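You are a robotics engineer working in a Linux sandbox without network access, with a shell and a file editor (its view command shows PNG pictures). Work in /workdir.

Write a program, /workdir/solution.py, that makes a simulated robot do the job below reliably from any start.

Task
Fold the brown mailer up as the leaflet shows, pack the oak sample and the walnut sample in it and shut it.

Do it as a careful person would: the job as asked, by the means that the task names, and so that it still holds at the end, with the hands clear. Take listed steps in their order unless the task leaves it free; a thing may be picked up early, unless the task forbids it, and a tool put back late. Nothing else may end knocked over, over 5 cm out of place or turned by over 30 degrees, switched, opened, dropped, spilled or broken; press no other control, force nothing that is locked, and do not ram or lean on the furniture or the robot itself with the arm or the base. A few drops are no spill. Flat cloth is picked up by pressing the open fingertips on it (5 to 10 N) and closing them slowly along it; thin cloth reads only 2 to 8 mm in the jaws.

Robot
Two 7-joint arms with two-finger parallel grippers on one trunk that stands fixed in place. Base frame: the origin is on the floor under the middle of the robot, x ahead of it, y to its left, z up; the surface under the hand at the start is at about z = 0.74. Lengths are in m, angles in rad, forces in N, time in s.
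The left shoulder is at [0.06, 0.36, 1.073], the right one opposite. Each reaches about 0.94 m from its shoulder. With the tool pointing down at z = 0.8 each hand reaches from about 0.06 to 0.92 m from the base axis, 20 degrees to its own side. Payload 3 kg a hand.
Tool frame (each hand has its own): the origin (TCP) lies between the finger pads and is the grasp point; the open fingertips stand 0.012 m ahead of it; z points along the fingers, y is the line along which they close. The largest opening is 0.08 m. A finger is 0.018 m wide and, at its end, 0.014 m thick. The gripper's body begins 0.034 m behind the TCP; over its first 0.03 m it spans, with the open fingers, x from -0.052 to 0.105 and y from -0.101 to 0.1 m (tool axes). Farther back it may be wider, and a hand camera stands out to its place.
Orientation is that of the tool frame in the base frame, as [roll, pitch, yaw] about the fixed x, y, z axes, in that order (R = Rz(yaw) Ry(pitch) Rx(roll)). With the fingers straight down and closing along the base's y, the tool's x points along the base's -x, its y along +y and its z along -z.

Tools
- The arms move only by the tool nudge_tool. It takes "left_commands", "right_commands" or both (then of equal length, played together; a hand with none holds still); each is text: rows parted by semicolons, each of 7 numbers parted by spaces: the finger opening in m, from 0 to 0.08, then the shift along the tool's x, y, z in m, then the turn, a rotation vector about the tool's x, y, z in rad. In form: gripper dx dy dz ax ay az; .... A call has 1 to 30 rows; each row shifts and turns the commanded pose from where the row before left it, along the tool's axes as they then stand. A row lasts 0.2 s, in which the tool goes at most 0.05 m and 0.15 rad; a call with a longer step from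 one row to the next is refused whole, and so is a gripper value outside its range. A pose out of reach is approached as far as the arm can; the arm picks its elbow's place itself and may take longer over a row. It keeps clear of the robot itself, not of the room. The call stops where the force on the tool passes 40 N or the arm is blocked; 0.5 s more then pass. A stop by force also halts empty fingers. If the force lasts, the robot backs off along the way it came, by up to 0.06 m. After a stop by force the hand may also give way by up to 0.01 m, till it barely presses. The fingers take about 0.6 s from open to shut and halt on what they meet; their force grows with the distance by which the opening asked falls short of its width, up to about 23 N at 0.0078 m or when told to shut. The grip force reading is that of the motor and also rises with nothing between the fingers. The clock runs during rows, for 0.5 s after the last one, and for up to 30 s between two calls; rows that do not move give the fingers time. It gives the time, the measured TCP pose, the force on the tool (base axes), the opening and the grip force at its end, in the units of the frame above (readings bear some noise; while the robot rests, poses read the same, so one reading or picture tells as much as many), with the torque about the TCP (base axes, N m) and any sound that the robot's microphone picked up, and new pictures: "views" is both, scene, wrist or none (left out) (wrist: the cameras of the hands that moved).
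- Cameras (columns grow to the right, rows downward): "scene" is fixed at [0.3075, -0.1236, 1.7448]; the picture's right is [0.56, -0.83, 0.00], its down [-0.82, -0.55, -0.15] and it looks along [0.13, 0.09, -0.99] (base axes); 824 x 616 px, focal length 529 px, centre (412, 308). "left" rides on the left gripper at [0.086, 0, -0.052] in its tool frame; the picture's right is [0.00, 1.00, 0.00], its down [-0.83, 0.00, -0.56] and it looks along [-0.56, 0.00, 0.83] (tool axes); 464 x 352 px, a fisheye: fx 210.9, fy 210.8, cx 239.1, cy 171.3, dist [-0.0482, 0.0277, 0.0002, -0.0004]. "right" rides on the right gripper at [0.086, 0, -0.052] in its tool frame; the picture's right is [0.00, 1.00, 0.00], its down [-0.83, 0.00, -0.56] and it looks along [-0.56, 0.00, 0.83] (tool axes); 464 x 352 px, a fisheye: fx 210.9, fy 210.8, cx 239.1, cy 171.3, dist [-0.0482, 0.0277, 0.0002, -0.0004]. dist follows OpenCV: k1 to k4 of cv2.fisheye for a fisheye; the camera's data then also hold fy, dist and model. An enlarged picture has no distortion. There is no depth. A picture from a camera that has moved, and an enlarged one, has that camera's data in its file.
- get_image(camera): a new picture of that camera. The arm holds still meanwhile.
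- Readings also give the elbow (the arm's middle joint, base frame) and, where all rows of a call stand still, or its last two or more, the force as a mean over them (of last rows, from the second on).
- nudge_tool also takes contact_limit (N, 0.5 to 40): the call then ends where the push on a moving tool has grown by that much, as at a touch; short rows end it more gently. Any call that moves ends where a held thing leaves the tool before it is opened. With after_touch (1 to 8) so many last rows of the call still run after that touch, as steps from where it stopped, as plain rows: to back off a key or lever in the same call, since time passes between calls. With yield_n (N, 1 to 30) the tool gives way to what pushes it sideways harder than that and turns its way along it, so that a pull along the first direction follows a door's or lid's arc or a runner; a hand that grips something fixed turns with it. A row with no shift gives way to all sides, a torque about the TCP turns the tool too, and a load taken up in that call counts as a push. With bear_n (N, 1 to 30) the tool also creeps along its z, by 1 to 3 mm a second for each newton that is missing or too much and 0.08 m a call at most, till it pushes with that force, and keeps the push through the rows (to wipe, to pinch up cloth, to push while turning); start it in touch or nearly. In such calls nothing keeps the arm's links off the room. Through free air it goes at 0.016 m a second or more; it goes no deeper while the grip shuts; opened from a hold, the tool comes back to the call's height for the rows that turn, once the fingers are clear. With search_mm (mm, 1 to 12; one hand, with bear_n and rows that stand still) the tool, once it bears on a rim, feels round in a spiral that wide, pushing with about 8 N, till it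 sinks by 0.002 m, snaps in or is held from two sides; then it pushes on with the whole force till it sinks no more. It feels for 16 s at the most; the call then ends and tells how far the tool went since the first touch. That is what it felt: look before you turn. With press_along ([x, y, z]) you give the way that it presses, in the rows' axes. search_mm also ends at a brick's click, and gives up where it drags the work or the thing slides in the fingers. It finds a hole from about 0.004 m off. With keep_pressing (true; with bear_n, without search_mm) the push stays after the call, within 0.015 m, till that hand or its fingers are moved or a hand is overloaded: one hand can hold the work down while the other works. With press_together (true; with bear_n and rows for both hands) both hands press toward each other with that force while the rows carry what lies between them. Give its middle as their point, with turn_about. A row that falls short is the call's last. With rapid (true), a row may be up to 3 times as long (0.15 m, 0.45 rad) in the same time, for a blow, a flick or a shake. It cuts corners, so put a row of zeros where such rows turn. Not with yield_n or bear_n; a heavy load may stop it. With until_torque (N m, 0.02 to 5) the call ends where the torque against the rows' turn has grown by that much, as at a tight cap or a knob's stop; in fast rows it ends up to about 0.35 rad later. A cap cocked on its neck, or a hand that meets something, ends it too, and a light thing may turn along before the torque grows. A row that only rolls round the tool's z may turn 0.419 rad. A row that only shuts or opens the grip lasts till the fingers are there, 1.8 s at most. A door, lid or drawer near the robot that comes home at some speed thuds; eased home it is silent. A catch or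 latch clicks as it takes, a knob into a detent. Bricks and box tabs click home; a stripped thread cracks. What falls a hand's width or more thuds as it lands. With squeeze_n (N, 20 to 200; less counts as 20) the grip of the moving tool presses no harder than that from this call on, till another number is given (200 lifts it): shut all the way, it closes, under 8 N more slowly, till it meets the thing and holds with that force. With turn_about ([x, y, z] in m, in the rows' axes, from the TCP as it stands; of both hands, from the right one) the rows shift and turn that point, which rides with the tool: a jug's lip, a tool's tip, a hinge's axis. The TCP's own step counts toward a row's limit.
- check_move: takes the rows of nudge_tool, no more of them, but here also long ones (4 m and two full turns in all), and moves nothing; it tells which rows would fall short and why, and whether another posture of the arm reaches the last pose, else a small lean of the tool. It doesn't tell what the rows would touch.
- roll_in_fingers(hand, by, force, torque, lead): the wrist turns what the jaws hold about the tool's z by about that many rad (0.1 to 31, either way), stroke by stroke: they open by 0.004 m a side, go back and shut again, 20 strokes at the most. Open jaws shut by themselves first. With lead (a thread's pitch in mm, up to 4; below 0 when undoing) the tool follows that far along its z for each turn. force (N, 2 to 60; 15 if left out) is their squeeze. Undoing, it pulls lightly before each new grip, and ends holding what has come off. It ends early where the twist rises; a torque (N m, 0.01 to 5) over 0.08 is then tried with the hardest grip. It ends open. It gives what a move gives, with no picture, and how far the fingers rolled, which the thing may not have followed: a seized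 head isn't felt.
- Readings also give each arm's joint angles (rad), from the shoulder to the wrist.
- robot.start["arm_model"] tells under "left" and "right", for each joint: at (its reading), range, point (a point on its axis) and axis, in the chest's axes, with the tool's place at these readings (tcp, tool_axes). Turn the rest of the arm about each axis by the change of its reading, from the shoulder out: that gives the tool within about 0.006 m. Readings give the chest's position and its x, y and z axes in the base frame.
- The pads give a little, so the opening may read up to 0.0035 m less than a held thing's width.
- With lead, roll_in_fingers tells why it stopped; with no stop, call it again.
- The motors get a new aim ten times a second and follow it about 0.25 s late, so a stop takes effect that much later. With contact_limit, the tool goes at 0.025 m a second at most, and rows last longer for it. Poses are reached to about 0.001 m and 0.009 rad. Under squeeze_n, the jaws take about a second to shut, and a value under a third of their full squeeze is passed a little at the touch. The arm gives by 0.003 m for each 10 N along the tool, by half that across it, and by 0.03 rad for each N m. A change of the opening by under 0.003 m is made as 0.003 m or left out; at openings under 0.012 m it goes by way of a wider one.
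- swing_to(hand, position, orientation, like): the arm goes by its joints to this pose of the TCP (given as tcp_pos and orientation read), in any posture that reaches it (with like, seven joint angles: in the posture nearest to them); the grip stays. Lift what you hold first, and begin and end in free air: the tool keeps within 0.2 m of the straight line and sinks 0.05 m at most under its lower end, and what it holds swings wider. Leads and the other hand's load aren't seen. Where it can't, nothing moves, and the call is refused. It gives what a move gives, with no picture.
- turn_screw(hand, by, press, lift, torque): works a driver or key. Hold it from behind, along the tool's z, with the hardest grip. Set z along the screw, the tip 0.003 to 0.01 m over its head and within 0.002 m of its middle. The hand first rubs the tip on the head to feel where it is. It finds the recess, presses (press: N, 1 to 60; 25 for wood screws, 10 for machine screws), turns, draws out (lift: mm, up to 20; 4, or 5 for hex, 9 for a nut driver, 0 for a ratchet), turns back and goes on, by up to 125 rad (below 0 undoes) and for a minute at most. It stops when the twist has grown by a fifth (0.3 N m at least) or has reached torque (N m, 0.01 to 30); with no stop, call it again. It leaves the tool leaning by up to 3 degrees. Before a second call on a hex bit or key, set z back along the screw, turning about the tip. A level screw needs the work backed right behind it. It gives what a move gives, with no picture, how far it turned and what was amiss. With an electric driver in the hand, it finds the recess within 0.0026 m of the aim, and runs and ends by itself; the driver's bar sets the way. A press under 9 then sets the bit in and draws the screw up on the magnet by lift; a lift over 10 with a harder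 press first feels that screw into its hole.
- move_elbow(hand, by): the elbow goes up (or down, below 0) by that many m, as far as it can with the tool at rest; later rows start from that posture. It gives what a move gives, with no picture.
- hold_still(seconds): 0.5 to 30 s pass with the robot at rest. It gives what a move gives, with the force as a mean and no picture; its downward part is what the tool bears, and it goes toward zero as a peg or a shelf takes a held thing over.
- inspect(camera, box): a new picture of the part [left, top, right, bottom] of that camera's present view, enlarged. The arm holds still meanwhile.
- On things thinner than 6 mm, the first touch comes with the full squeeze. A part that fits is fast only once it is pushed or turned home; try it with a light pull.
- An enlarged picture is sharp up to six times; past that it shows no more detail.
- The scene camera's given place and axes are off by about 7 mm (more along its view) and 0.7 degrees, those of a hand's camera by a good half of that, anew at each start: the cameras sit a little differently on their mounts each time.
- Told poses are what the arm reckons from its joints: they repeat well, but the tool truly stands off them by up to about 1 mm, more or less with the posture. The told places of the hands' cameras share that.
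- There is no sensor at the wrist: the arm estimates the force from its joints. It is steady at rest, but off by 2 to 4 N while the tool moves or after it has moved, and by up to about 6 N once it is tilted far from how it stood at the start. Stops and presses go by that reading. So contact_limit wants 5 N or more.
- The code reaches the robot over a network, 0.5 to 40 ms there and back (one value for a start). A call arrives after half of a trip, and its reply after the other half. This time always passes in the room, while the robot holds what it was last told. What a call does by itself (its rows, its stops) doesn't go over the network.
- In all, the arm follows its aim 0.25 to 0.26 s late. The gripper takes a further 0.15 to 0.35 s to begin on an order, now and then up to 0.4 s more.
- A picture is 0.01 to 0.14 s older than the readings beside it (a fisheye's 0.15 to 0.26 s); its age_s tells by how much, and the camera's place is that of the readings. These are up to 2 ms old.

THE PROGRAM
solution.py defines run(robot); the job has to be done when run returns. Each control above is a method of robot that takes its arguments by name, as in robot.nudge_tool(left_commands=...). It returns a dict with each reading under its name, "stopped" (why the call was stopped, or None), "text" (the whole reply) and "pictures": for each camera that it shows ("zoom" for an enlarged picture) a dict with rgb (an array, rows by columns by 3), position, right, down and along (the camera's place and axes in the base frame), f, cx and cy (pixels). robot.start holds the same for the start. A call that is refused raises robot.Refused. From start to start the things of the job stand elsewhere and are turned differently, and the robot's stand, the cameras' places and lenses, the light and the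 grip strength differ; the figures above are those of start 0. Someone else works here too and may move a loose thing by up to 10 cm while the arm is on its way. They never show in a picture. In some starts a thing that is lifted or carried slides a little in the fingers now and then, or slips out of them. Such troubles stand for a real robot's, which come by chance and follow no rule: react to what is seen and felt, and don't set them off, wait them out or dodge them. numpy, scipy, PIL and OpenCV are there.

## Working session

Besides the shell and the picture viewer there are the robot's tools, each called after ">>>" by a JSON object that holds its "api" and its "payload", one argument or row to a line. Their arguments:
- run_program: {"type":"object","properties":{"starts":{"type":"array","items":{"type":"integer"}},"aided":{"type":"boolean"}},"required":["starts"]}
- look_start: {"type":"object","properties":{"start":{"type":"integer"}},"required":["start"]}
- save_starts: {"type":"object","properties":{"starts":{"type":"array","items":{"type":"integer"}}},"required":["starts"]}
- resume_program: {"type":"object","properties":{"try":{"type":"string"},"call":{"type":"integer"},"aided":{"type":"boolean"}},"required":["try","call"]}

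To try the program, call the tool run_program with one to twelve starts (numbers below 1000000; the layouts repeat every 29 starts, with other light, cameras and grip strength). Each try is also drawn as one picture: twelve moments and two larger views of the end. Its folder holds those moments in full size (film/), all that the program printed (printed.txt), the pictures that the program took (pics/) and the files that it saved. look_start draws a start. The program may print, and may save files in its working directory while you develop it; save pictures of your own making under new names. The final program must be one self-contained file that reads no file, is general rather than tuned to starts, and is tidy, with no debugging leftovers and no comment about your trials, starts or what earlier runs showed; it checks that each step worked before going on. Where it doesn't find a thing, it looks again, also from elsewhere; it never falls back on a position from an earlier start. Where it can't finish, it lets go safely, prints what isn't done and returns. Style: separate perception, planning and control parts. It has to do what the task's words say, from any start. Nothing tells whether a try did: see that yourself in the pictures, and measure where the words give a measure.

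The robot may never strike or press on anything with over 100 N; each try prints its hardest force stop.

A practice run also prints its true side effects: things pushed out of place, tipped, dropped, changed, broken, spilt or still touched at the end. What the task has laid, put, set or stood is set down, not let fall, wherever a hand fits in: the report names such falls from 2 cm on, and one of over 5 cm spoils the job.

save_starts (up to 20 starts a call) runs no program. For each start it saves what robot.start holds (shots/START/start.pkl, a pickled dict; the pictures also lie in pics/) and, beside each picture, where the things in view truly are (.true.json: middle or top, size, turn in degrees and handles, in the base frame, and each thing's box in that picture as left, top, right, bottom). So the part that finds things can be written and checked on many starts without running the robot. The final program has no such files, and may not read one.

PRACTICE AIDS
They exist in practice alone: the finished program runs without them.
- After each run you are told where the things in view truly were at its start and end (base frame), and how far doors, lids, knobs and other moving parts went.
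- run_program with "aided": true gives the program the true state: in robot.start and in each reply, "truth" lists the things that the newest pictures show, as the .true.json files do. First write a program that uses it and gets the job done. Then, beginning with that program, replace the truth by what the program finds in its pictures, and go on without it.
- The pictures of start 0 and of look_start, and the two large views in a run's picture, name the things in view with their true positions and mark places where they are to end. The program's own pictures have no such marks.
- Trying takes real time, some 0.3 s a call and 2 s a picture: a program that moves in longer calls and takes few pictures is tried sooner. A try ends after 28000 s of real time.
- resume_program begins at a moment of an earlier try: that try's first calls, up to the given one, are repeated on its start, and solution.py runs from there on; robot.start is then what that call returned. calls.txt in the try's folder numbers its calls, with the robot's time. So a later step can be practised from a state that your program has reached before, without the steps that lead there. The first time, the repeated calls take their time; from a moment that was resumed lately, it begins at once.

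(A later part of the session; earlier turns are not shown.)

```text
   follow 398 True sup 0.95 err [ 0.5 -0.2 -0. ] 0.0
pack the second sample n398 t636 real1370 True at [498.2  70.5 275.3] err [ 0.5 -0.2 -0. ] 0.0 | bw=89 fw=89 lbe=90 lfe=90 liw=98 low=90 lwt=81 lid=10 rbe=90 rfe=90 riw=98 row=90 rwt=81
   follow 404 True sup 0.96 err [ 1.  0. -0.] 0.1
   follow 418 True sup 0.95 err [ 0.5 -0.7 -0. ] 0.0
   read 418 right wing 82 true 89.1 
   follow 418 True sup 0.95 err [ 0.4 -0.7 -0. ] 0.0
fold the right wing n418 t681 real1500 True at [498.1  70.5 275.2] err [ 0.4 -0.7 -0. ] 0.0 | bw=90 fw=90 lbe=90 lfe=90 liw=98 low=90 lwt=81 lid=10 rbe=90 rfe=90 riw=98 row=90 rwt=81 rw=89
   follow 424 True sup 0.95 err [-1.2  1.1 -0. ] 0.0
   follow 438 True sup 0.95 err [ 0.  0. -0.] 0.0
   follow 438 True sup 0.95 err [ 0.  0. -0.] 0.1
fold the left wing n438 t727 real1628 True at [500.7  71.6 275.3] err [ 0.  0. -0.] 0.1 | bw=90 fw=89 lbe=90 lfe=90 liw=98 low=90 lwt=81 lw=90 lid=11 rbe=90 rfe=90 riw=98 row=90 rwt=81 rw=89
Could not shut the lid: the robot refused: it found no way there; nothing moved
   follow 450 True sup 0.93 err [ 0.6 -0.3 -0. ] -0.4
   follow 466 True sup 0.98 err [ 0.7 -0.7 -0. ] -0.0
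   follow 466 True sup 0.98 err [ 0.6 -0.7 -0. ] 0.0
shut the lid n466 t789 real1758 True at [495.4  70.3 276.2] err [ 0.6 -0.7 -0. ] 0.0 | bw=91 fw=89 lbe=90 lfe=90 liw=98 low=90 lwt=81 lw=90 lid=91 rbe=90 rfe=90 riw=98 row=90 rwt=81 rw=89 tf=88
The samples are packed and the mailer is shut.

start 11: the program ran to its end; ended at 930 s after 543 calls; force stops 1, the hardest at 40 N; side effects: none; picture: runs/095_start11/film.png
truly, at the start (base frame, m): brown mailer middle [0.595, 0.181, 0.741], turned 25.0 degrees; oak sample middle [0.459, -0.056, 0.748], turned -164.0 degrees; brown mailer inside top [0.594, 0.184, 0.743], turned 25.0 degrees; walnut sample middle [0.655, -0.041, 0.748], turned -11.0 degrees; end bracket middle [0.575, -0.288, 0.757], turned 5.0 degrees; brown mailer left front ear middle [0.528, 0.054, 0.741], turned to -0.0 degrees (shut 90.0, open 0.0); brown mailer lid middle [0.522, 0.337, 0.741], turned to -0.0 degrees (shut 90.0, open 0.0); chain link middle [0.463, -0.375, 0.757], turned 0.0 degrees; brown mailer back wall middle [0.558, 0.26, 0.741], turned to -0.0 degrees (shut 90.0, open 0.0); brown mailer right lid wing middle [0.616, 0.382, 0.741], turned to 0.0 degrees (shut 90.0, open 0.0); brown mailer tuck flap middle [0.487, 0.411, 0.741], turned to -0.0 degrees (shut 90.0, open 0.0); brown mailer right back ear middle [0.663, 0.307, 0.741], turned to 0.0 degrees (shut 90.0, open 0.0); brown mailer left lid wing middle [0.427, 0.293, 0.741], turned to 0.0 degrees (shut 90.0, open 0.0); brown mailer left back ear middle [0.455, 0.209, 0.741], turned to 0.0 degrees (shut 90.0, open 0.0); brown mailer left inner wall middle [0.422, 0.099, 0.741], turned to 0.0 degrees (shut 90.0, open 0.0); brown mailer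 left wall top middle [0.452, 0.114, 0.741], turned to 0.0 degrees (shut 90.0, open 0.0)
truly, at the end (base frame, m): brown mailer middle [0.515, 0.058, 0.741], turned -93.0 degrees; oak sample middle [0.414, -0.22, 0.748], turned -164.0 degrees; brown mailer inside top [0.519, 0.058, 0.743], turned -93.0 degrees; walnut sample middle [0.769, -0.164, 0.748], turned -11.0 degrees; brown mailer tuck flap middle [0.562, 0.056, 0.939], turned to 0.6 degrees (shut 90.0, open 0.0); brown mailer right lid wing middle [0.564, -0.048, 0.858], turned to 0.8 degrees (shut 90.0, open 0.0); brown mailer left lid wing middle [0.574, 0.16, 0.858], turned to -1.3 degrees (shut 90.0, open 0.0); brown mailer right wall top middle [0.511, -0.032, 0.803], turned to 88.7 degrees (shut 90.0, open 0.0); brown mailer lid middle [0.569, 0.056, 0.857], turned to 6.6 degrees (shut 90.0, open 0.0); brown mailer right outer wall middle [0.511, -0.035, 0.772], turned to 89.5 degrees (shut 90.0, open 0.0); brown mailer right inner wall middle [0.511, -0.028, 0.773], turned to 90.6 degrees (shut 90.0, open 0.0); brown mailer left front ear middle [0.487, 0.152, 0.771], turned to 84.7 degrees (shut 90.0, open 0.0); brown mailer left inner wall middle [0.524, 0.249, 0.742], turned to 0.3 degrees (shut 90.0, open 0.0); brown mailer left wall top middle [0.522, 0.216, 0.742], turned to -0.3 degrees (shut 90.0, open 0.0); brown mailer left back ear middle [0.552, 0.149, 0.771], turned to 84.1 degrees (shut 90.0, open 0.0); brown mailer front wall middle [0.458, 0.061, 0.772], turned to 89.4 degrees (shut 90.0, open 0.0)
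truly, parts that move: brown mailer left front ear turns from 90 (shut) to 0 (open) degrees: -0 at the start, -13 to 144.8 on the way, 84.7 at the end; brown mailer lid turns from 90 (shut) to 0 (open) degrees: -0 at the start, -0 to 23.4 on the way, 6.6 at the end; brown mailer back wall turns from 90 (shut) to 0 (open) degrees: -0 at the start, -0 to 144.1 on the way, 88.2 at the end; brown mailer right lid wing turns from 90 (shut) to 0 (open) degrees: 0 at the start, 0 to 1.3 on the way, 0.8 at the end; brown mailer tuck flap turns from 90 (shut) to 0 (open) degrees: -0 at the start, -17.4 to 43.1 on the way, 0.6 at the end; brown mailer right back ear turns from 90 (shut) to 0 (open) degrees: 0 at the start, -17.8 to 141.7 on the way, 89.5 at the end; brown mailer left lid wing turns from 90 (shut) to 0 (open) degrees: 0 at the start, -1.3 to 0 on the way, -1.3 at the end; brown mailer left back ear turns from 90 (shut) to 0 (open) degrees: 0 at the start, -17.8 to 145 on the way, 84.1 at the end
88 True sup 0.88 err [-1.6  0.2 -0.3] 0.3
fold the back wall n188 t291 real510 True at [438.6 130.2 -81.3] err [-1.6  0.2 -0.3] 0.3 | bw=85 fw=83 lbe=-6 lid=10 rbe=-6 tf=2
   follow 193 True sup 0.87 err [-1.6 -0.7 -0.3] 0.1
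   follow 202 True sup 0.98 err [-1.  -0.7 -0.3] 0.2
   follow 208 True sup 0.87 err [-0.1 -0.2 -0.3] 0.2
   follow 222 True sup 0.93 err [ 0.5 -0.3 -0.3] 0.6
   follow 222 True sup 0.93 err [ 0.5 -0.3 -0.3] 0.6
fold the right ears n222 t360 real652 True at [521.5  57.5 -91.7] err [ 0.5 -0.3 -0.3] 0.6 | bw=78 fw=82 lbe=-6 lid=9 rbe=83 rfe=86 tf=2
   follow 228 True sup 0.81 err [-0.2 -0.4 -0.3] 0.2
   follow 242 True sup 0.96 err [-0.7  0.3 -0.3] 0.3
   follow 242 True sup 0.96 err [-0.7  0.3 -0.3] 0.3
fold the left ears n242 t409 real761 True at [522.5  58.7 -92.2] err [-0.7  0.3 -0.3] 0.3 | bw=76 fw=82 lbe=84 lfe=85 lid=8 rbe=83 rfe=86 tf=2
   follow 248 True sup 0.95 err [ 0.8 -2.1 -0.3] 0.2
   stop 268 stopped in row 2 (left hand): the force on the tool passed its limit at 40 N (the readings l [-46.  -56.9  35.9] F[4.  3.  2.2] q[-0.4  0.6  0.7  2.5 -0.1  0.  -1.2] r [88.9 -8.5 24.7] F[-1.7  0.2 -0.9] q[-0.   0.7  0.6  2.1 -0.7  0.6  1.2]
Could not roll the right wall in: stopped in row 2 (left hand): the force on the tool passed its limit at 40 N (the readings are from after the stop); the commanded pose is now the measured one
   read 278 right wall top 70 true 77.6 
   follow 284 True sup 0.88 err [-0.8 -2.5 -0.3] -0.1
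   note 302 heard: click, click
Could not roll the right wall in: the tabs did not click
   read 367 right wall top 72 true 89.2 
   read 367 right inner wall 100 true 90.1 
   read 367 right inner wall 100 true 90.1 
   follow 373 True sup 0.87 err [-1.1 -2.1 -0.3] -0.1
Could not roll the right wall in: the tabs did not click
   read 454 right inner wall 100 true 90.3 
   read 454 right inner wall 100 true 90.3 
   follow 460 True sup 0.74 err [-3.3 -2.4 -0.3] 0.0
Could not roll the right wall in: the tabs did not click
   read 543 right outer wall 84 true 89.5 
   read 543 right wall top 76 true 88.7 
   read 543 right inner wall 100 true 90.6 
   read 543 right inner wall 100 true 90.6 
roll the right wall in n543 t930 real2726 False at [514.2  59.6 -92.6] err [-1.5 -0.9 -0.3] -0.0 | bw=88 fw=89 lbe=84 lfe=85 lw=-1 lid=7 rbe=90 rfe=90 riw=91 row=90 rwt=89
Not done: roll the right wall in; roll the left wall in; pack the first sample; pack the second sample; fold the right wing; fold the left wing; shut the lid

start 16: the program ran to its end; ended at 769 s after 430 calls; force stops 0; side effects: none; picture: runs/095_start16/film.png
truly, at the start (base frame, m): brown mailer middle [0.546, 0.172, 0.741], turned 41.0 degrees; oak sample middle [0.364, -0.208, 0.748], turned 153.0 degrees; brown mailer inside top [0.543, 0.175, 0.743], turned 41.0 degrees; walnut sample middle [0.506, -0.146, 0.748], turned -177.0 degrees; brown mailer right back ear middle [0.576, 0.312, 0.741], turned to 0.0 degrees (shut 90.0, open 0.0); brown mailer right lid wing middle [0.51, 0.371, 0.741], turned to 0.0 degrees (shut 90.0, open 0.0); brown mailer right wall top middle [0.665, 0.276, 0.741], turned to 0.0 degrees (shut 90.0, open 0.0); brown mailer right outer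 wall middle [0.639, 0.254, 0.741], turned to -0.0 degrees (shut 90.0, open 0.0); brown mailer right inner wall middle [0.69, 0.298, 0.741], turned to 0.0 degrees (shut 90.0, open 0.0); brown mailer back wall middle [0.489, 0.237, 0.741], turned to -0.0 degrees (shut 90.0, open 0.0); brown mailer lid middle [0.432, 0.301, 0.741], turned to -0.0 degrees (shut 90.0, open 0.0); end bracket middle [0.525, -0.338, 0.757], turned 5.0 degrees; red sanding drum middle [0.543, 0.543, 0.75], turned 90.0 degrees; knurled screw middle [0.718, 0.543, 0.764], turned 90.0 degrees; brown mailer tuck flap middle [0.378, 0.363, 0.741], turned to -0.0 degrees (shut 90.0, open 0.0); brown mailer right front ear middle [0.689, 0.183, 0.741], turned to -0.0 degrees (shut 90.0, open 0.0)
truly, at the end (base frame, m): brown mailer right wall top middle [0.521, -0.027, 0.803], turned to 80.7 degrees (shut 90.0, open 0.0); mailer leaflet middle [0.856, 0.171, 0.873], turned -90.0 degrees; brown mailer right lid wing middle [0.522, -0.019, 0.778], turned to 89.2 degrees (shut 90.0, open 0.0); brown mailer right outer wall middle [0.521, -0.031, 0.772], turned to 89.6 degrees (shut 90.0, open 0.0); brown mailer right inner wall middle [0.521, -0.024, 0.774], turned to 98.5 degrees (shut 90.0, open 0.0); brown mailer left wall top middle [0.529, 0.153, 0.803], turned to 81.6 degrees (shut 90.0, open 0.0); brown mailer lid middle [0.526, 0.063, 0.8], turned to 91.1 degrees (shut 90.0, open 0.0); brown mailer left lid wing middle [0.53, 0.145, 0.778], turned to 89.5 degrees (shut 90.0, open 0.0); brown mailer left outer wall middle [0.53, 0.156, 0.772], turned to 89.6 degrees (shut 90.0, open 0.0); brown mailer left inner wall middle [0.529, 0.149, 0.774], turned to 97.7 degrees (shut 90.0, open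 0.0); brown mailer front wall middle [0.469, 0.065, 0.772], turned to 89.2 degrees (shut 90.0, open 0.0); brown mailer tuck flap middle [0.472, 0.065, 0.771], turned to 88.4 degrees (shut 90.0, open 0.0); brown mailer back wall middle [0.581, 0.06, 0.772], turned to 91.2 degrees (shut 90.0, open 0.0); end bracket middle [0.525, -0.338, 0.757], turned 5.0 degrees; knurled screw middle [0.718, 0.543, 0.764], turned 90.0 degrees; chain link middle [0.413, -0.425, 0.757], turned 0.0 degrees
truly, parts that move: brown mailer right back ear turns from 90 (shut) to 0 (open) degrees: 0 at the start, -15.8 to 143.4 on the way, 89.5 at the end; brown mailer right lid wing turns from 90 (shut) to 0 (open) degrees: 0 at the start, -0.1 to 150.5 on the way, 89.2 at the end; brown mailer right wall top turns from 90 (shut) to 0 (open) degrees: 0 at the start, -0.3 to 98.8 on the way, 80.7 at the end; brown mailer right outer wall turns from 90 (shut) to 0 (open) degrees: -0 at the start, -1.8 to 90.4 on the way, 89.6 at the end; brown mailer right inner wall turns from 90 (shut) to 0 (open) degrees: 0 at the start, 0 to 104.5 on the way, 98.5 at the end; brown mailer back wall turns from 90 (shut) to 0 (open) degrees: -0 at the start, -0 to 143.4 on the way, 91.2 at the end; brown mailer lid turns from 90 (shut) to 0 (open) degrees: -0 at the start, -0 to 91.1 on the way, 91.1 at the end; brown mailer tuck flap turns from 90 (shut) to 0 (open) degrees: -0 at the start, -20 to 116.2 on the way, 88.4 at the end
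5 real1281 True at [527.5  63.2 -93.5] err [-1.2  0.4  0.4] 0.2 | bw=88 fw=89 lbe=90 lfe=90 liw=98 low=90 lwt=82 lid=10 rbe=90 rfe=90 riw=98 row=90 rwt=81
   sample 306 True sup 0.96 oak [1.5 1.5] -0.1
   sample 306 True sup 0.63 wal [-0.7  0.6] -0.5
   sample 310 True sup 0.92 wal [ 1.1 -0. ] -0.1
   sample 313 True sup 0.92 wal [0.6 0.1] -0.2
   sample 316 True sup 0.91 wal [0.8 0.7] -0.3
   follow 324 True sup 0.97 err [ 0.2 -0.2  0.4] 0.3
   sample 326 True sup 0.82 wal [ 1.4 -0.4] -0.2
   follow 335 True sup 0.95 err [-0.   0.2  0.4] 0.4
   follow 335 True sup 0.95 err [-0.   0.2  0.4] 0.4
pack the first sample n335 t585 real1335 True at [527.4  62.1 -93.5] err [-0.   0.2  0.4] 0.4 | bw=89 fw=89 lbe=90 lfe=90 liw=98 low=90 lwt=82 lid=10 rbe=90 rfe=90 riw=98 row=90 rwt=81
   sample 339 True sup 0.96 oak [1.4 1.9] 0.0
   sample 343 True sup 0.92 oak [1. 0.] -0.2
   sample 346 True sup 0.92 oak [ 1.1 -0.1] -0.6
   sample 349 True sup 0.91 oak [ 0.5 -0.6] 0.1
   follow 357 True sup 0.97 err [-0.5 -0.4  0.4] 0.3
   sample 359 True sup 0.82 oak [ 0.3 -1.6] 0.4
   follow 368 True sup 0.95 err [0.3 0.1 0.4] 0.4
   follow 368 True sup 0.95 err [0.3 0.1 0.4] 0.4
pack the second sample n368 t620 real1390 True at [527.3  61.8 -93.5] err [0.3 0.1 0.4] 0.4 | bw=89 fw=89 lbe=90 lfe=90 liw=98 low=90 lwt=82 lid=10 rbe=90 rfe=90 riw=98 row=90 rwt=81
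   follow 374 True sup 0.96 err [-0.1 -0.1  0.4] 0.2
   follow 388 True sup 0.96 err [-1.  -0.9  0.4] -0.1
   follow 388 True sup 0.96 err [-1.  -0.9  0.4] -0.1
fold the right wing n388 t669 real1528 True at [526.5  63.1 -93.5] err [-1.  -0.9  0.4] -0.1 | bw=89 fw=90 lbe=90 lfe=90 liw=98 low=90 lwt=82 lid=10 rbe=90 rfe=90 riw=98 row=90 rwt=81 rw=89
   follow 394 True sup 0.95 err [-1.8  1.1  0.4] 0.1
   follow 408 True sup 0.97 err [-0.7  0.2  0.4] -0.0
   read 408 left wing 94 true 89.6 
   follow 408 True sup 0.97 err [-0.7  0.2  0.4] -0.0
fold the left wing n408 t716 real1655 True at [529.2  63.7 -93.1] err [-0.7  0.2  0.4] -0.0 | bw=90 fw=90 lbe=90 lfe=90 liw=98 low=90 lwt=82 lw=90 lid=10 rbe=90 rfe=90 riw=98 row=90 rwt=81 rw=89
   follow 414 True sup 0.94 err [0.7 0.4 0.4] -0.2
   follow 430 True sup 0.98 err [-0.4 -0.1  0.4] 0.2
   follow 430 True sup 0.98 err [-0.4 -0.1  0.4] 0.2
shut the lid n430 t769 real1774 True at [525.2  63.4 -92.6] err [-0.4 -0.1  0.4] 0.2 | bw=91 fw=89 lbe=90 lfe=90 liw=98 low=90 lwt=82 lw=90 lid=91 rbe=90 rfe=90 riw=98 row=90 rwt=81 rw=89 tf=88
The samples are packed and the mailer is shut.

start 23: the program ran to its end; ended at 803 s after 458 calls; force stops 1, the hardest at 40 N; side effects: none; picture: runs/095_start23/film.png
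truly, at the start (base frame, m): brown mailer middle [0.44, 0.195, 0.741], turned 156.0 degrees; oak sample middle [0.489, -0.159, 0.748], turned 49.0 degrees; brown mailer inside top [0.439, 0.192, 0.743], turned 156.0 degrees; walnut sample middle [0.667, -0.083, 0.748], turned 80.0 degrees; brown mailer left front ear middle [0.58, 0.226, 0.741], turned to -0.0 degrees (shut 90.0, open 0.0); brown mailer front wall middle [0.476, 0.274, 0.741], turned to 0.0 degrees (shut 90.0, open 0.0); end bracket middle [0.525, -0.338, 0.757], turned 5.0 degrees; brown mailer left outer wall middle [0.553, 0.144, 0.741], turned to -0.0 degrees (shut 90.0, open 0.0); brown mailer left wall top middle [0.584, 0.13, 0.741], turned to 0.0 degrees (shut 90.0, open 0.0); brown mailer right front ear middle [0.371, 0.32, 0.741], turned to -0.0 degrees (shut 90.0, open 0.0); brown mailer left inner wall middle [0.615, 0.117, 0.741], turned to 0.0 degrees (shut 90.0, open 0.0); red sanding drum middle [0.543, 0.543, 0.75], turned 90.0 degrees; brown mailer left back ear middle [0.51, 0.07, 0.741], turned to 0.0 degrees (shut 90.0, open 0.0); brown mailer right outer wall middle [0.327, 0.246, 0.741], turned to -0.0 degrees (shut 90.0, open 0.0); brown mailer left lid wing middle [0.465, -0.006, 0.741], turned to 0.0 degrees (shut 90.0, open 0.0); brown mailer back wall middle [0.405, 0.116, 0.741], turned to -0.0 degrees (shut 90.0, open 0.0)
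truly, at the end (base frame, m): brown mailer right wall top middle [0.516, -0.029, 0.803], turned to 81.3 degrees (shut 90.0, open 0.0); brown mailer right lid wing middle [0.517, -0.021, 0.778], turned to 89.6 degrees (shut 90.0, open 0.0); brown mailer right outer wall middle [0.516, -0.033, 0.772], turned to 89.6 degrees (shut 90.0, open 0.0); brown mailer right inner wall middle [0.516, -0.026, 0.774], turned to 98.0 degrees (shut 90.0, open 0.0); brown mailer left wall top middle [0.525, 0.151, 0.803], turned to 80.3 degrees (shut 90.0, open 0.0); mailer leaflet middle [0.863, 0.115, 0.873], turned -89.0 degrees; brown mailer lid middle [0.521, 0.061, 0.8], turned to 91.3 degrees (shut 90.0, open 0.0); brown mailer left lid wing middle [0.526, 0.143, 0.778], turned to 89.5 degrees (shut 90.0, open 0.0); brown mailer left outer wall middle [0.526, 0.154, 0.772], turned to 89.6 degrees (shut 90.0, open 0.0); brown mailer left inner wall middle [0.525, 0.147, 0.774], turned to 98.9 degrees (shut 90.0, open 0.0); brown mailer front wall middle [0.464, 0.064, 0.772], turned to 89.3 degrees (shut 90.0, open 0.0); brown mailer tuck flap middle [0.467, 0.064, 0.771], turned to 88.3 degrees (shut 90.0, open 0.0); brown mailer back wall middle [0.576, 0.058, 0.772], turned to 91.1 degrees (shut 90.0, open 0.0); end bracket middle [0.525, -0.338, 0.757], turned 5.0 degrees; knurled screw middle [0.718, 0.543, 0.764], turned 90.0 degrees; chain link middle [0.413, -0.425, 0.757], turned 0.0 degrees
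truly, parts that move: brown mailer left front ear turns from 90 (shut) to 0 (open) degrees: -0 at the start, -12.2 to 146.3 on the way, 89.5 at the end; brown mailer front wall turns from 90 (shut) to 0 (open) degrees: 0 at the start, 0 to 140.7 on the way, 89.3 at the end; brown mailer left outer wall turns from 90 (shut) to 0 (open) degrees: -0 at the start, -0 to 90.4 on the way, 89.6 at the end; brown mailer left wall top turns from 90 (shut) to 0 (open) degrees: 0 at the start, -0.3 to 99.3 on the way, 80.3 at the end; brown mailer right front ear turns from 90 (shut) to 0 (open) degrees: -0 at the start, -12.2 to 144.7 on the way, 89.5 at the end; brown mailer left inner wall turns from 90 (shut) to 0 (open) degrees: 0 at the start, 0 to 108.1 on the way, 98.9 at the end; brown mailer left back ear turns from 90 (shut) to 0 (open) degrees: 0 at the start, -17.7 to 144.4 on the way, 89.5 at the end; brown mailer right outer wall turns from 90 (shut) to 0 (open) degrees: -0 at the start, -1.3 to 90.3 on the way, 89.6 at the end
e 327 False sup 0.52 wal [-0.4 -0.5] -0.4
   sample 327 False sup 0.15 wal [  6.4 476.7] -12.4
   sample 327 False sup 0.25 wal [-30.2 271.4] -4.6
   sample 327 False sup 0.46 wal [116.7 210.1] 11.5
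   sample 332 True sup 0.70 wal [-0.3 -0.4] -0.1
   sample 332 True sup 0.99 oak [1.3 1.8] -0.5
   sample 336 True sup 0.86 wal [-0.8  0.3] 0.1
   sample 339 True sup 0.91 wal [-1.1  0.5] -0.3
   sample 342 True sup 0.87 wal [-1.6  0.6] -0.2
   follow 350 True sup 0.92 err [ 0.6 -0.2  0.1] 0.2
   sample 352 True sup 0.85 wal [1.4 0.5] -0.8
   follow 361 True sup 0.93 err [0.5 1.  0.1] -0.2
   follow 361 True sup 0.93 err [0.5 1.  0.1] -0.2
pack the first sample n361 t621 real1401 True at [523.   60.1 266.8] err [0.5 1.  0.1] -0.2 | bw=89 fw=89 lbe=90 lfe=90 liw=99 low=90 lwt=80 lid=6 rbe=90 rfe=90 riw=98 row=90 rwt=81
   sample 366 True sup 0.96 oak [0.7 1.8] -0.4
   sample 370 True sup 0.92 oak [0.2 1.3] -0.6
   sample 373 True sup 0.92 oak [0.  0.6] -0.6
   sample 376 True sup 0.92 oak [-0.   0.2] -0.2
   follow 384 True sup 0.98 err [ 0.3 -0.7  0.1] 0.3
   sample 386 True sup 0.85 oak [0.6 0.4] 0.1
   follow 395 True sup 0.96 err [0.5 0.1 0.1] -0.0
   follow 395 True sup 0.96 err [0.5 0.1 0.1] -0.0
pack the second sample n395 t658 real1462 True at [522.3  60.1 266.7] err [0.5 0.1 0.1] -0.0 | bw=89 fw=89 lbe=90 lfe=90 liw=99 low=90 lwt=80 lid=6 rbe=90 rfe=90 riw=98 row=90 rwt=81
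   follow 401 True sup 0.95 err [0.4 0.5 0.1] -0.1
   follow 415 True sup 0.97 err [ 0.1 -0.6  0.1] -0.4
   follow 415 True sup 0.97 err [ 0.  -0.6  0.1] -0.4
fold the right wing n415 t703 real1596 True at [522.4  60.  266.5] err [ 0.  -0.6  0.1] -0.4 | bw=90 fw=90 lbe=90 lfe=90 liw=99 low=90 lwt=80 lid=8 rbe=90 rfe=90 riw=98 row=90 rwt=81 rw=90
   follow 421 True sup 0.95 err [-1.   0.9  0.1] 0.1
   follow 435 True sup 0.95 err [-0.8  0.3  0.1] 0.1
   follow 435 True sup 0.94 err [-0.8  0.3  0.1] 0.1
fold the left wing n435 t749 real1734 True at [525.   60.8 266.7] err [-0.8  0.3  0.1] 0.1 | bw=90 fw=89 lbe=90 lfe=90 liw=99 low=90 lwt=80 lw=90 lid=8 rbe=90 rfe=90 riw=98 row=90 rwt=81 rw=90
   follow 441 True sup 0.96 err [-0.7 -1.1  0.1] -0.4
   follow 458 True sup 0.98 err [ 0.5 -0.2  0.1] 0.0
   follow 458 True sup 0.98 err [ 0.5 -0.2  0.1] 0.0
shut the lid n458 t802 real1857 True at [520.7  60.5 267. ] err [ 0.5 -0.2  0.1] 0.0 | bw=91 fw=89 lbe=90 lfe=90 liw=99 low=90 lwt=80 lw=90 lid=91 rbe=90 rfe=90 riw=98 row=90 rwt=81 rw=90 tf=88
The samples are packed and the mailer is shut.

start 28: the program ran to its end; ended at 738 s after 409 calls; force stops 0; side effects: none; picture: runs/095_start28/film.png
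truly, at the start (base frame, m): brown mailer middle [0.389, 0.046, 0.741], turned -94.0 degrees; oak sample middle [0.554, -0.238, 0.748], turned 164.0 degrees; brown mailer inside top [0.393, 0.046, 0.743], turned -94.0 degrees; walnut sample middle [0.504, -0.154, 0.748], turned 174.0 degrees; end bracket middle [0.475, -0.388, 0.757], turned 5.0 degrees; brown mailer left back ear middle [0.482, 0.155, 0.741], turned to 0.0 degrees (shut 90.0, open 0.0); brown mailer left lid wing middle [0.569, 0.138, 0.741], turned to 0.0 degrees (shut 90.0, open 0.0); brown mailer left wall top middle [0.4, 0.204, 0.741], turned to 0.0 degrees (shut 90.0, open 0.0); brown mailer left outer wall middle [0.398, 0.17, 0.741], turned to -0.0 degrees (shut 90.0, open 0.0); brown mailer left inner wall middle [0.403, 0.237, 0.741], turned to 0.0 degrees (shut 90.0, open 0.0); brown mailer back wall middle [0.475, 0.04, 0.741], turned to -0.0 degrees (shut 90.0, open 0.0); chain link middle [0.363, -0.475, 0.757], turned 0.0 degrees; brown mailer right inner wall middle [0.374, -0.144, 0.741], turned to 0.0 degrees (shut 90.0, open 0.0); brown mailer lid middle [0.561, 0.034, 0.741], turned to -0.0 degrees (shut 90.0, open 0.0); brown mailer right wall top middle [0.377, -0.111, 0.741], turned to 0.0 degrees (shut 90.0, open 0.0); brown mailer left front ear middle [0.312, 0.167, 0.741], turned to -0.0 degrees (shut 90.0, open 0.0)
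truly, at the end (base frame, m): brown mailer right wall top middle [0.495, -0.029, 0.803], turned to 80.2 degrees (shut 90.0, open 0.0); brown mailer right lid wing middle [0.496, -0.02, 0.778], turned to 90.1 degrees (shut 90.0, open 0.0); brown mailer right outer wall middle [0.495, -0.032, 0.772], turned to 89.6 degrees (shut 90.0, open 0.0); brown mailer right inner wall middle [0.496, -0.025, 0.774], turned to 99.0 degrees (shut 90.0, open 0.0); brown mailer left wall top middle [0.505, 0.152, 0.803], turned to 80.8 degrees (shut 90.0, open 0.0); brown mailer lid middle [0.501, 0.061, 0.8], turned to 91.2 degrees (shut 90.0, open 0.0); brown mailer left outer wall middle [0.506, 0.155, 0.772], turned to 89.6 degrees (shut 90.0, open 0.0); brown mailer left inner wall middle [0.505, 0.148, 0.774], turned to 98.5 degrees (shut 90.0, open 0.0); brown mailer front wall middle [0.444, 0.065, 0.772], turned to 89.2 degrees (shut 90.0, open 0.0); brown mailer tuck flap middle [0.447, 0.064, 0.771], turned to 88.4 degrees (shut 90.0, open 0.0); brown mailer back wall middle [0.556, 0.058, 0.772], turned to 91.2 degrees (shut 90.0, open 0.0); mailer leaflet middle [0.805, -0.002, 0.873], turned -94.0 degrees; knurled screw middle [0.668, 0.493, 0.764], turned 90.0 degrees; end bracket middle [0.475, -0.388, 0.757], turned 5.0 degrees; screw stand middle [0.668, 0.523, 0.753], turned -90.0 degrees; knurled screw middle [0.668, 0.553, 0.764], turned 90.0 degrees
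truly, parts that move: brown mailer left back ear turns from 90 (shut) to 0 (open) degrees: 0 at the start, -14.1 to 140.4 on the way, 89.5 at the end; brown mailer left lid wing turns from 90 (shut) to 0 (open) degrees: 0 at the start, 0 to 152.1 on the way, 90 at the end; brown mailer left wall top turns from 90 (shut) to 0 (open) degrees: 0 at the start, -0.3 to 98.6 on the way, 80.8 at the end; brown mailer left outer wall turns from 90 (shut) to 0 (open) degrees: -0 at the start, -0 to 90 on the way, 89.6 at the end; brown mailer left inner wall turns from 90 (shut) to 0 (open) degrees: 0 at the start, 0 to 106.6 on the way, 98.5 at the end; brown mailer back wall turns from 90 (shut) to 0 (open) degrees: -0 at the start, -0 to 142.8 on the way, 91.2 at the end; brown mailer right inner wall turns from 90 (shut) to 0 (open) degrees: 0 at the start, 0 to 110.4 on the way, 99 at the end; brown mailer lid turns from 90 (shut) to 0 (open) degrees: -0 at the start, -0 to 91.2 on the way, 91.2 at the end
e left wall in n278 t513 real1216 True at [501.8  62.3 266.5] err [-0.3 -0.5 -0. ] -0.1 | bw=88 fw=89 lbe=90 lfe=90 liw=98 low=90 lwt=81 lid=8 rbe=90 rfe=90 riw=99 row=90 rwt=80
   sample 283 True sup 0.95 oak [-0.8  0.5] -0.5
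   sample 283 True sup 0.90 wal [0.2 0.7] 0.8
   sample 287 True sup 0.92 oak [-0.1 -0.6] -0.2
   sample 290 True sup 0.92 oak [-0.1 -0.5] -0.4
   sample 293 True sup 0.92 oak [0.4 0.3] -0.5
   follow 301 True sup 0.94 err [ 0.3 -1.  -0. ] -0.1
   sample 303 True sup 0.83 oak [0.7 0.5] -0.5
   follow 312 True sup 0.93 err [ 1.  -0.5 -0. ] -0.2
   follow 312 True sup 0.93 err [ 1.  -0.5 -0. ] -0.2
pack the first sample n312 t553 real1282 True at [501.8  61.  266.4] err [ 1.  -0.5 -0. ] -0.2 | bw=89 fw=89 lbe=90 lfe=90 liw=98 low=90 lwt=81 lid=8 rbe=90 rfe=90 riw=99 row=90 rwt=80
   sample 316 True sup 0.91 wal [-0.2  0.5] 0.4
   sample 320 True sup 0.92 wal [ 0.6 -0.8] -0.1
   sample 323 True sup 0.91 wal [ 0.7 -1.2] 0.0
   sample 326 True sup 0.91 wal [ 0.8 -0.1] -0.4
   follow 334 True sup 0.94 err [ 0.2 -1.2 -0. ] -0.1
   sample 336 True sup 0.76 wal [0.7 0.6] 0.2
   follow 345 True sup 0.93 err [ 1.1 -0.6 -0. ] -0.2
   follow 345 True sup 0.93 err [ 1.1 -0.6 -0. ] -0.2
pack the second sample n345 t588 real1333 True at [501.7  61.  266.5] err [ 1.1 -0.6 -0. ] -0.2 | bw=89 fw=89 lbe=90 lfe=90 liw=98 low=90 lwt=81 lid=8 rbe=90 rfe=90 riw=99 row=90 rwt=80
   follow 351 True sup 0.94 err [ 0.4 -0.5 -0. ] -0.3
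   follow 365 True sup 0.94 err [-1.1 -1.2 -0. ] 0.2
   follow 365 True sup 0.94 err [-1.1 -1.2 -0. ] 0.1
fold the right wing n365 t635 real1473 True at [501.2  62.2 266.1] err [-1.1 -1.2 -0. ] 0.1 | bw=90 fw=90 lbe=90 lfe=90 liw=98 low=90 lwt=81 lid=8 rbe=90 rfe=90 riw=99 row=90 rwt=80 rw=90
   follow 371 True sup 0.95 err [-1.2  0.4 -0. ] 0.0
   follow 385 True sup 0.93 err [ 0.  -0.3 -0. ] 0.2
   follow 385 True sup 0.93 err [ 0.  -0.3 -0. ] 0.3
fold the left wing n385 t683 real1616 True at [503.1  62.  266.3] err [ 0.  -0.3 -0. ] 0.3 | bw=90 fw=90 lbe=90 lfe=90 liw=98 low=90 lwt=81 lw=90 lid=8 rbe=90 rfe=90 riw=99 row=90 rwt=80 rw=90
   follow 391 True sup 0.95 err [ 0.1  0.9 -0. ] 0.2
   follow 408 True sup 0.98 err [-0.5 -1.1 -0. ] 0.2
   follow 408 True sup 0.98 err [-0.5 -1.1 -0. ] 0.2
shut the lid n408 t738 real1743 True at [499.2  61.9 266.9] err [-0.5 -1.1 -0. ] 0.2 | bw=91 fw=89 lbe=90 lfe=90 liw=98 low=90 lwt=81 lw=90 lid=91 rbe=90 rfe=90 riw=99 row=90 rwt=80 rw=90 tf=88
The samples are packed and the mailer is shut.

start 2: the program ran to its end; ended at 785 s after 467 calls; force stops 0; side effects: none; picture: runs/095_start2/film.png
truly, at the start (base frame, m): brown mailer middle [0.44, 0.146, 0.741], turned -113.0 degrees; oak sample middle [0.383, -0.144, 0.748], turned -51.0 degrees; brown mailer inside top [0.443, 0.144, 0.743], turned -113.0 degrees; walnut sample middle [0.632, -0.129, 0.748], turned 123.0 degrees; end bracket middle [0.525, -0.288, 0.757], turned 5.0 degrees; brown mailer left inner wall middle [0.515, 0.321, 0.741], turned to 0.0 degrees (shut 90.0, open 0.0); brown mailer left wall top middle [0.502, 0.291, 0.741], turned to 0.0 degrees (shut 90.0, open 0.0); brown mailer left back ear middle [0.564, 0.217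, 0.741], turned to 0.0 degrees (shut 90.0, open 0.0); brown mailer left outer wall middle [0.489, 0.26, 0.741], turned to -0.0 degrees (shut 90.0, open 0.0); brown mailer left lid wing middle [0.64, 0.173, 0.741], turned to 0.0 degrees (shut 90.0, open 0.0); chain link middle [0.413, -0.375, 0.757], turned 0.0 degrees; brown mailer right lid wing middle [0.557, -0.019, 0.741], turned to 0.0 degrees (shut 90.0, open 0.0); brown mailer left front ear middle [0.407, 0.286, 0.741], turned to -0.0 degrees (shut 90.0, open 0.0); brown mailer right back ear middle [0.473, 0.007, 0.741], turned to 0.0 degrees (shut 90.0, open 0.0); brown mailer right inner wall middle [0.364, -0.029, 0.741], turned to 0.0 degrees (shut 90.0, open 0.0); brown mailer back wall middle [0.52, 0.111, 0.741], turned to -0.0 degrees (shut 90.0, open 0.0)
truly, at the end (base frame, m): brown mailer right wall top middle [0.522, 0.012, 0.803], turned to 80.9 degrees (shut 90.0, open 0.0); brown mailer right lid wing middle [0.523, 0.02, 0.778], turned to 89.8 degrees (shut 90.0, open 0.0); brown mailer right outer wall middle [0.522, 0.009, 0.772], turned to 89.6 degrees (shut 90.0, open 0.0); brown mailer right inner wall middle [0.522, 0.016, 0.774], turned to 98.3 degrees (shut 90.0, open 0.0); brown mailer left wall top middle [0.528, 0.192, 0.803], turned to 80.9 degrees (shut 90.0, open 0.0); brown mailer lid middle [0.525, 0.102, 0.8], turned to 91.3 degrees (shut 90.0, open 0.0); mailer leaflet middle [0.877, 0.155, 0.873], turned -90.0 degrees; brown mailer left lid wing middle [0.529, 0.184, 0.778], turned to 90.8 degrees (shut 90.0, open 0.0); brown mailer left outer wall middle [0.528, 0.195, 0.772], turned to 89.6 degrees (shut 90.0, open 0.0); brown mailer left inner wall middle [0.528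, 0.188, 0.774], turned to 98.4 degrees (shut 90.0, open 0.0); brown mailer front wall middle [0.468, 0.104, 0.772], turned to 89.3 degrees (shut 90.0, open 0.0); brown mailer tuck flap middle [0.471, 0.104, 0.771], turned to 88.3 degrees (shut 90.0, open 0.0); brown mailer back wall middle [0.581, 0.1, 0.772], turned to 91.1 degrees (shut 90.0, open 0.0); end bracket middle [0.525, -0.288, 0.757], turned 5.0 degrees; knurled screw middle [0.718, 0.593, 0.764], turned 90.0 degrees; chain link middle [0.413, -0.375, 0.757], turned 0.0 degrees
truly, parts that move: brown mailer left inner wall turns from 90 (shut) to 0 (open) degrees: 0 at the start, 0 to 104.3 on the way, 98.4 at the end; brown mailer left wall top turns from 90 (shut) to 0 (open) degrees: 0 at the start, -0.3 to 99.3 on the way, 80.9 at the end; brown mailer left back ear turns from 90 (shut) to 0 (open) degrees: 0 at the start, -13.6 to 142 on the way, 89.5 at the end; brown mailer left outer wall turns from 90 (shut) to 0 (open) degrees: -0 at the start, -0 to 90.4 on the way, 89.6 at the end; brown mailer left lid wing turns from 90 (shut) to 0 (open) degrees: 0 at the start, -0.1 to 153.1 on the way, 90.8 at the end; brown mailer right lid wing turns from 90 (shut) to 0 (open) degrees: 0 at the start, 0 to 152 on the way, 89.8 at the end; brown mailer left front ear turns from 90 (shut) to 0 (open) degrees: -0 at the start, -12.5 to 146.1 on the way, 89.5 at the end; brown mailer right back ear turns from 90 (shut) to 0 (open) degrees: 0 at the start, -13.6 to 140.4 on the way, 89.5 at the end
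 the first sample n341 t566 real1320 True at [524.2 102.9 266.4] err [-0.1 -0.  -0.2] -0.2 | bw=89 fw=89 lbe=90 lfe=90 liw=98 low=90 lwt=81 lid=8 rbe=90 rfe=90 riw=98 row=90 rwt=81
   stop 342  l [-191.9  -83.4  349.9] F[-4.6 -0.5 24.5] q[-0.2 -0.3  0.2  2.2  0.1  1.5  0. ] r [-23.  -70.5 272.5] F[  6.6   2.2 -22.5] q[ 0.4  0.3  0.5  1.8 -0.3  1.1  1.1]
   note 342 right hand out of reach, approached as far as the arm can: row 1 (row 1: the arm would meet the other arm; short by 0.024 m and 0.0 rad)
   sample 346 True sup 0.96 oak [1.1 0.2] 0.2
   sample 350 True sup 0.92 oak [ 0.6 -1.2] 0.1
   sample 353 False sup 0.00 oak [-38.4 -38.2] -1.9
Could not pack the second sample: the sample has moved
   sample 362 True sup 0.96 oak [ 0.4 -0.2] 0.6
   sample 366 True sup 0.92 oak [ 0.4 -1. ] 0.6
   sample 369 True sup 0.92 oak [ 0.8 -1.8] 0.7
   sample 372 True sup 0.92 oak [ 1.5 -1.2] 0.2
   follow 380 True sup 0.97 err [-0.2 -0.5 -0.2] -0.1
   sample 382 True sup 0.84 oak [1.7 1.5] 0.1
   follow 391 True sup 0.95 err [ 0.1 -0.8 -0.2] -0.2
   follow 391 True sup 0.96 err [ 0.1 -0.8 -0.2] -0.2
pack the second sample n391 t618 real1399 True at [523.5 102.6 266.5] err [ 0.1 -0.8 -0.2] -0.2 | bw=89 fw=89 lbe=90 lfe=90 liw=98 low=90 lwt=81 lid=8 rbe=90 rfe=90 riw=98 row=90 rwt=81
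   follow 397 True sup 0.96 err [ 1.1  0.3 -0.2] -0.3
   follow 411 True sup 0.95 err [-0.2 -0.2 -0.2] -0.0
   follow 411 True sup 0.95 err [-0.2 -0.2 -0.2] -0.0
fold the right wing n411 t664 real1544 True at [524.5 102.2 266. ] err [-0.2 -0.2 -0.2] -0.0 | bw=90 fw=90 lbe=90 lfe=90 liw=98 low=90 lwt=81 lid=7 rbe=90 rfe=90 riw=98 row=90 rwt=81 rw=90
   follow 417 True sup 0.95 err [-1.4  0.5 -0.2] 0.1
   follow 431 True sup 0.93 err [ 0.   0.7 -0.2] -0.1
   follow 431 True sup 0.93 err [-0.   0.7 -0.2] -0.0
fold the left wing n431 t710 real1676 True at [525.  103.  266.6] err [-0.   0.7 -0.2] -0.0 | bw=89 fw=90 lbe=90 lfe=90 liw=98 low=90 lwt=81 lw=91 lid=7 rbe=90 rfe=90 riw=98 row=90 rwt=81 rw=90
   follow 437 True sup 0.76 err [ 0.5 10.5 -0.2] -0.6
Could not shut the lid: the mailer has moved
   follow 451 True sup 0.93 err [ 0.6  2.  -0.2] 0.1
   follow 467 True sup 0.98 err [-0.  -0.4 -0.2] -0.1
   follow 467 True sup 0.98 err [-0.  -0.4 -0.2] -0.1
shut the lid n467 t785 real1827 True at [524.6 102.  268. ] err [-0.  -0.4 -0.2] -0.1 | bw=91 fw=89 lbe=90 lfe=90 liw=98 low=90 lwt=81 lw=91 lid=91 rbe=90 rfe=90 riw=98 row=90 rwt=81 rw=90 tf=88
The samples are packed and the mailer is shut.

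start 4: the program ran to its end; ended at 735 s after 406 calls; force stops 0; side effects: none; picture: runs/095_start4/film.png
truly, at the start (base frame, m): brown mailer middle [0.438, 0.207, 0.741], turned -100.0 degrees; oak sample middle [0.367, -0.238, 0.748], turned 33.0 degrees; brown mailer inside top [0.442, 0.207, 0.743], turned -100.0 degrees; walnut sample middle [0.626, -0.066, 0.748], turned -103.0 degrees; brown mailer left back ear middle [0.542, 0.306, 0.741], turned to 0.0 degrees (shut 90.0, open 0.0); end bracket middle [0.525, -0.288, 0.757], turned 5.0 degrees; brown mailer left lid wing middle [0.626, 0.281, 0.741], turned to 0.0 degrees (shut 90.0, open 0.0); brown mailer left outer wall middle [0.459, 0.33, 0.741], turned to -0.0 degrees (shut 90.0, open 0.0); brown mailer left wall top middle [0.464, 0.363, 0.741], turned to 0.0 degrees (shut 90.0, open 0.0); brown mailer back wall middle [0.524, 0.193, 0.741], turned to -0.0 degrees (shut 90.0, open 0.0); brown mailer lid middle [0.608, 0.178, 0.741], turned to -0.0 degrees (shut 90.0, open 0.0); brown mailer left inner wall middle [0.47, 0.396, 0.741], turned to 0.0 degrees (shut 90.0, open 0.0); brown mailer tuck flap middle [0.688, 0.164, 0.741], turned to -0.0 degrees (shut 90.0, open 0.0); brown mailer right inner wall middle [0.405, 0.019, 0.741], turned to 0.0 degrees (shut 90.0, open 0.0); brown mailer left front ear middle [0.373, 0.335, 0.741], turned to -0.0 degrees (shut 90.0, open 0.0); brown mailer right lid wing middle [0.59, 0.075, 0.741], turned to 0.0 degrees (shut 90.0, open 0.0)
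truly, at the end (base frame, m): brown mailer right wall top middle [0.507, -0.025, 0.803], turned to 81.5 degrees (shut 90.0, open 0.0); brown mailer right lid wing middle [0.509, -0.017, 0.778], turned to 89.7 degrees (shut 90.0, open 0.0); brown mailer right outer wall middle [0.506, -0.029, 0.772], turned to 89.6 degrees (shut 90.0, open 0.0); brown mailer right inner wall middle [0.507, -0.021, 0.774], turned to 97.8 degrees (shut 90.0, open 0.0); brown mailer left wall top middle [0.53, 0.154, 0.803], turned to 79.9 degrees (shut 90.0, open 0.0); mailer leaflet middle [0.858, 0.076, 0.873], turned -92.0 degrees; brown mailer lid middle [0.519, 0.064, 0.8], turned to 91.4 degrees (shut 90.0, open 0.0); brown mailer left lid wing middle [0.53, 0.145, 0.778], turned to 90.2 degrees (shut 90.0, open 0.0); brown mailer left outer wall middle [0.531, 0.157, 0.772], turned to 89.6 degrees (shut 90.0, open 0.0); brown mailer left inner wall middle [0.53, 0.15, 0.774], turned to 99.3 degrees (shut 90.0, open 0.0); brown mailer front wall middle [0.462, 0.072, 0.772], turned to 89.3 degrees (shut 90.0, open 0.0); brown mailer tuck flap middle [0.465, 0.071, 0.771], turned to 88.1 degrees (shut 90.0, open 0.0); brown mailer back wall middle [0.574, 0.057, 0.772], turned to 91.0 degrees (shut 90.0, open 0.0); end bracket middle [0.525, -0.288, 0.757], turned 5.0 degrees; chain link middle [0.413, -0.375, 0.757], turned 0.0 degrees
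truly, parts that move: brown mailer left back ear turns from 90 (shut) to 0 (open) degrees: 0 at the start, -16.3 to 142.1 on the way, 89.5 at the end; brown mailer left lid wing turns from 90 (shut) to 0 (open) degrees: 0 at the start, -0.4 to 152.2 on the way, 90.2 at the end; brown mailer left outer wall turns from 90 (shut) to 0 (open) degrees: -0 at the start, -0 to 90 on the way, 89.6 at the end; brown mailer left wall top turns from 90 (shut) to 0 (open) degrees: 0 at the start, -0.3 to 98.2 on the way, 79.9 at the end; brown mailer back wall turns from 90 (shut) to 0 (open) degrees: -0 at the start, -0 to 143.5 on the way, 91 at the end; brown mailer lid turns from 90 (shut) to 0 (open) degrees: -0 at the start, -0 to 91.4 on the way, 91.4 at the end; brown mailer left inner wall turns from 90 (shut) to 0 (open) degrees: 0 at the start, 0 to 103.8 on the way, 99.3 at the end; brown mailer tuck flap turns from 90 (shut) to 0 (open) degrees: -0 at the start, -20.6 to 116.8 on the way, 88.1 at the end
0
roll the left wall in n277 t510 real1244 True at [522.9  64.3 261.4] err [-0.8  0.8 -0.1] 0.0 | bw=88 fw=89 lbe=90 lfe=90 liw=99 low=90 lwt=80 lid=11 rbe=90 rfe=90 riw=98 row=90 rwt=81
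   sample 282 True sup 0.96 oak [1.6 1.6] -0.1
   sample 282 True sup 0.67 wal [0.7 0.7] 0.2
   sample 286 True sup 0.83 wal [0.9 0.5] -0.3
   sample 289 True sup 0.90 wal [0.6 0.9] -0.8
   sample 292 True sup 0.90 wal [0.5 1.4] -1.2
   follow 300 True sup 0.97 err [-0.  -0.2 -0.1] 0.2
   sample 302 True sup 0.88 wal [2.6 0.8] -1.0
   follow 311 True sup 0.96 err [-0.1  0.  -0.1] -0.0
   follow 311 True sup 0.96 err [-0.2  0.  -0.1] -0.0
pack the first sample n311 t552 real1309 True at [521.9  63.8 261.4] err [-0.2  0.  -0.1] -0.0 | bw=89 fw=89 lbe=90 lfe=90 liw=99 low=90 lwt=80 lid=11 rbe=90 rfe=90 riw=98 row=90 rwt=81
   sample 315 True sup 0.96 oak [1.4 1.3] -0.2
   sample 319 True sup 0.92 oak [1.5 0.6] -0.2
   sample 322 True sup 0.92 oak [1.3 0.8] -0.0
   sample 325 True sup 0.91 oak [1.1 1.1] -0.6
   follow 333 True sup 0.97 err [-0.1 -0.2 -0.1] 0.2
   sample 335 True sup 0.86 oak [2.3 0.8] -0.2
   follow 344 True sup 0.96 err [-0.1 -0.2 -0.1] 0.3
   follow 344 True sup 0.96 err [-0.1 -0.3 -0.1] 0.3
pack the second sample n344 t588 real1365 True at [521.8  63.4 261.6] err [-0.1 -0.3 -0.1] 0.3 | bw=89 fw=89 lbe=90 lfe=90 liw=99 low=90 lwt=80 lid=11 rbe=90 rfe=90 riw=98 row=90 rwt=81
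   follow 350 True sup 0.94 err [ 0.7  0.3 -0.1] 0.1
   follow 364 True sup 0.97 err [-0.7  0.1 -0.1] 0.0
   follow 364 True sup 0.97 err [-0.7  0.1 -0.1] -0.0
fold the right wing n364 t633 real1501 True at [522.5  64.  261.7] err [-0.7  0.1 -0.1] -0.0 | bw=89 fw=90 lbe=90 lfe=90 liw=99 low=90 lwt=80 lid=11 rbe=90 rfe=90 riw=98 row=90 rwt=81 rw=90
   follow 370 True sup 0.94 err [-1.6  1.2 -0.1] -0.0
   follow 384 True sup 0.97 err [-0.3  1.3 -0.1] 0.2
   follow 384 True sup 0.97 err [-0.3  1.3 -0.1] 0.2
fold the left wing n384 t680 real1636 True at [523.4  64.5 262.2] err [-0.3  1.3 -0.1] 0.2 | bw=89 fw=90 lbe=90 lfe=90 liw=99 low=90 lwt=80 lw=90 lid=11 rbe=90 rfe=90 riw=98 row=90 rwt=81 rw=90
   follow 390 True sup 0.95 err [-0.7  1.4 -0.1] -0.1
   follow 406 True sup 0.98 err [ 0.2  0.2 -0.1] 0.1
   follow 406 True sup 0.98 err [ 0.2  0.2 -0.1] 0.1
shut the lid n406 t735 real1760 True at [518.2  64.1 262.7] err [ 0.2  0.2 -0.1] 0.1 | bw=91 fw=89 lbe=90 lfe=90 liw=99 low=90 lwt=80 lw=90 lid=91 rbe=90 rfe=90 riw=98 row=90 rwt=82 rw=90 tf=88
The samples are packed and the mailer is shut.
```

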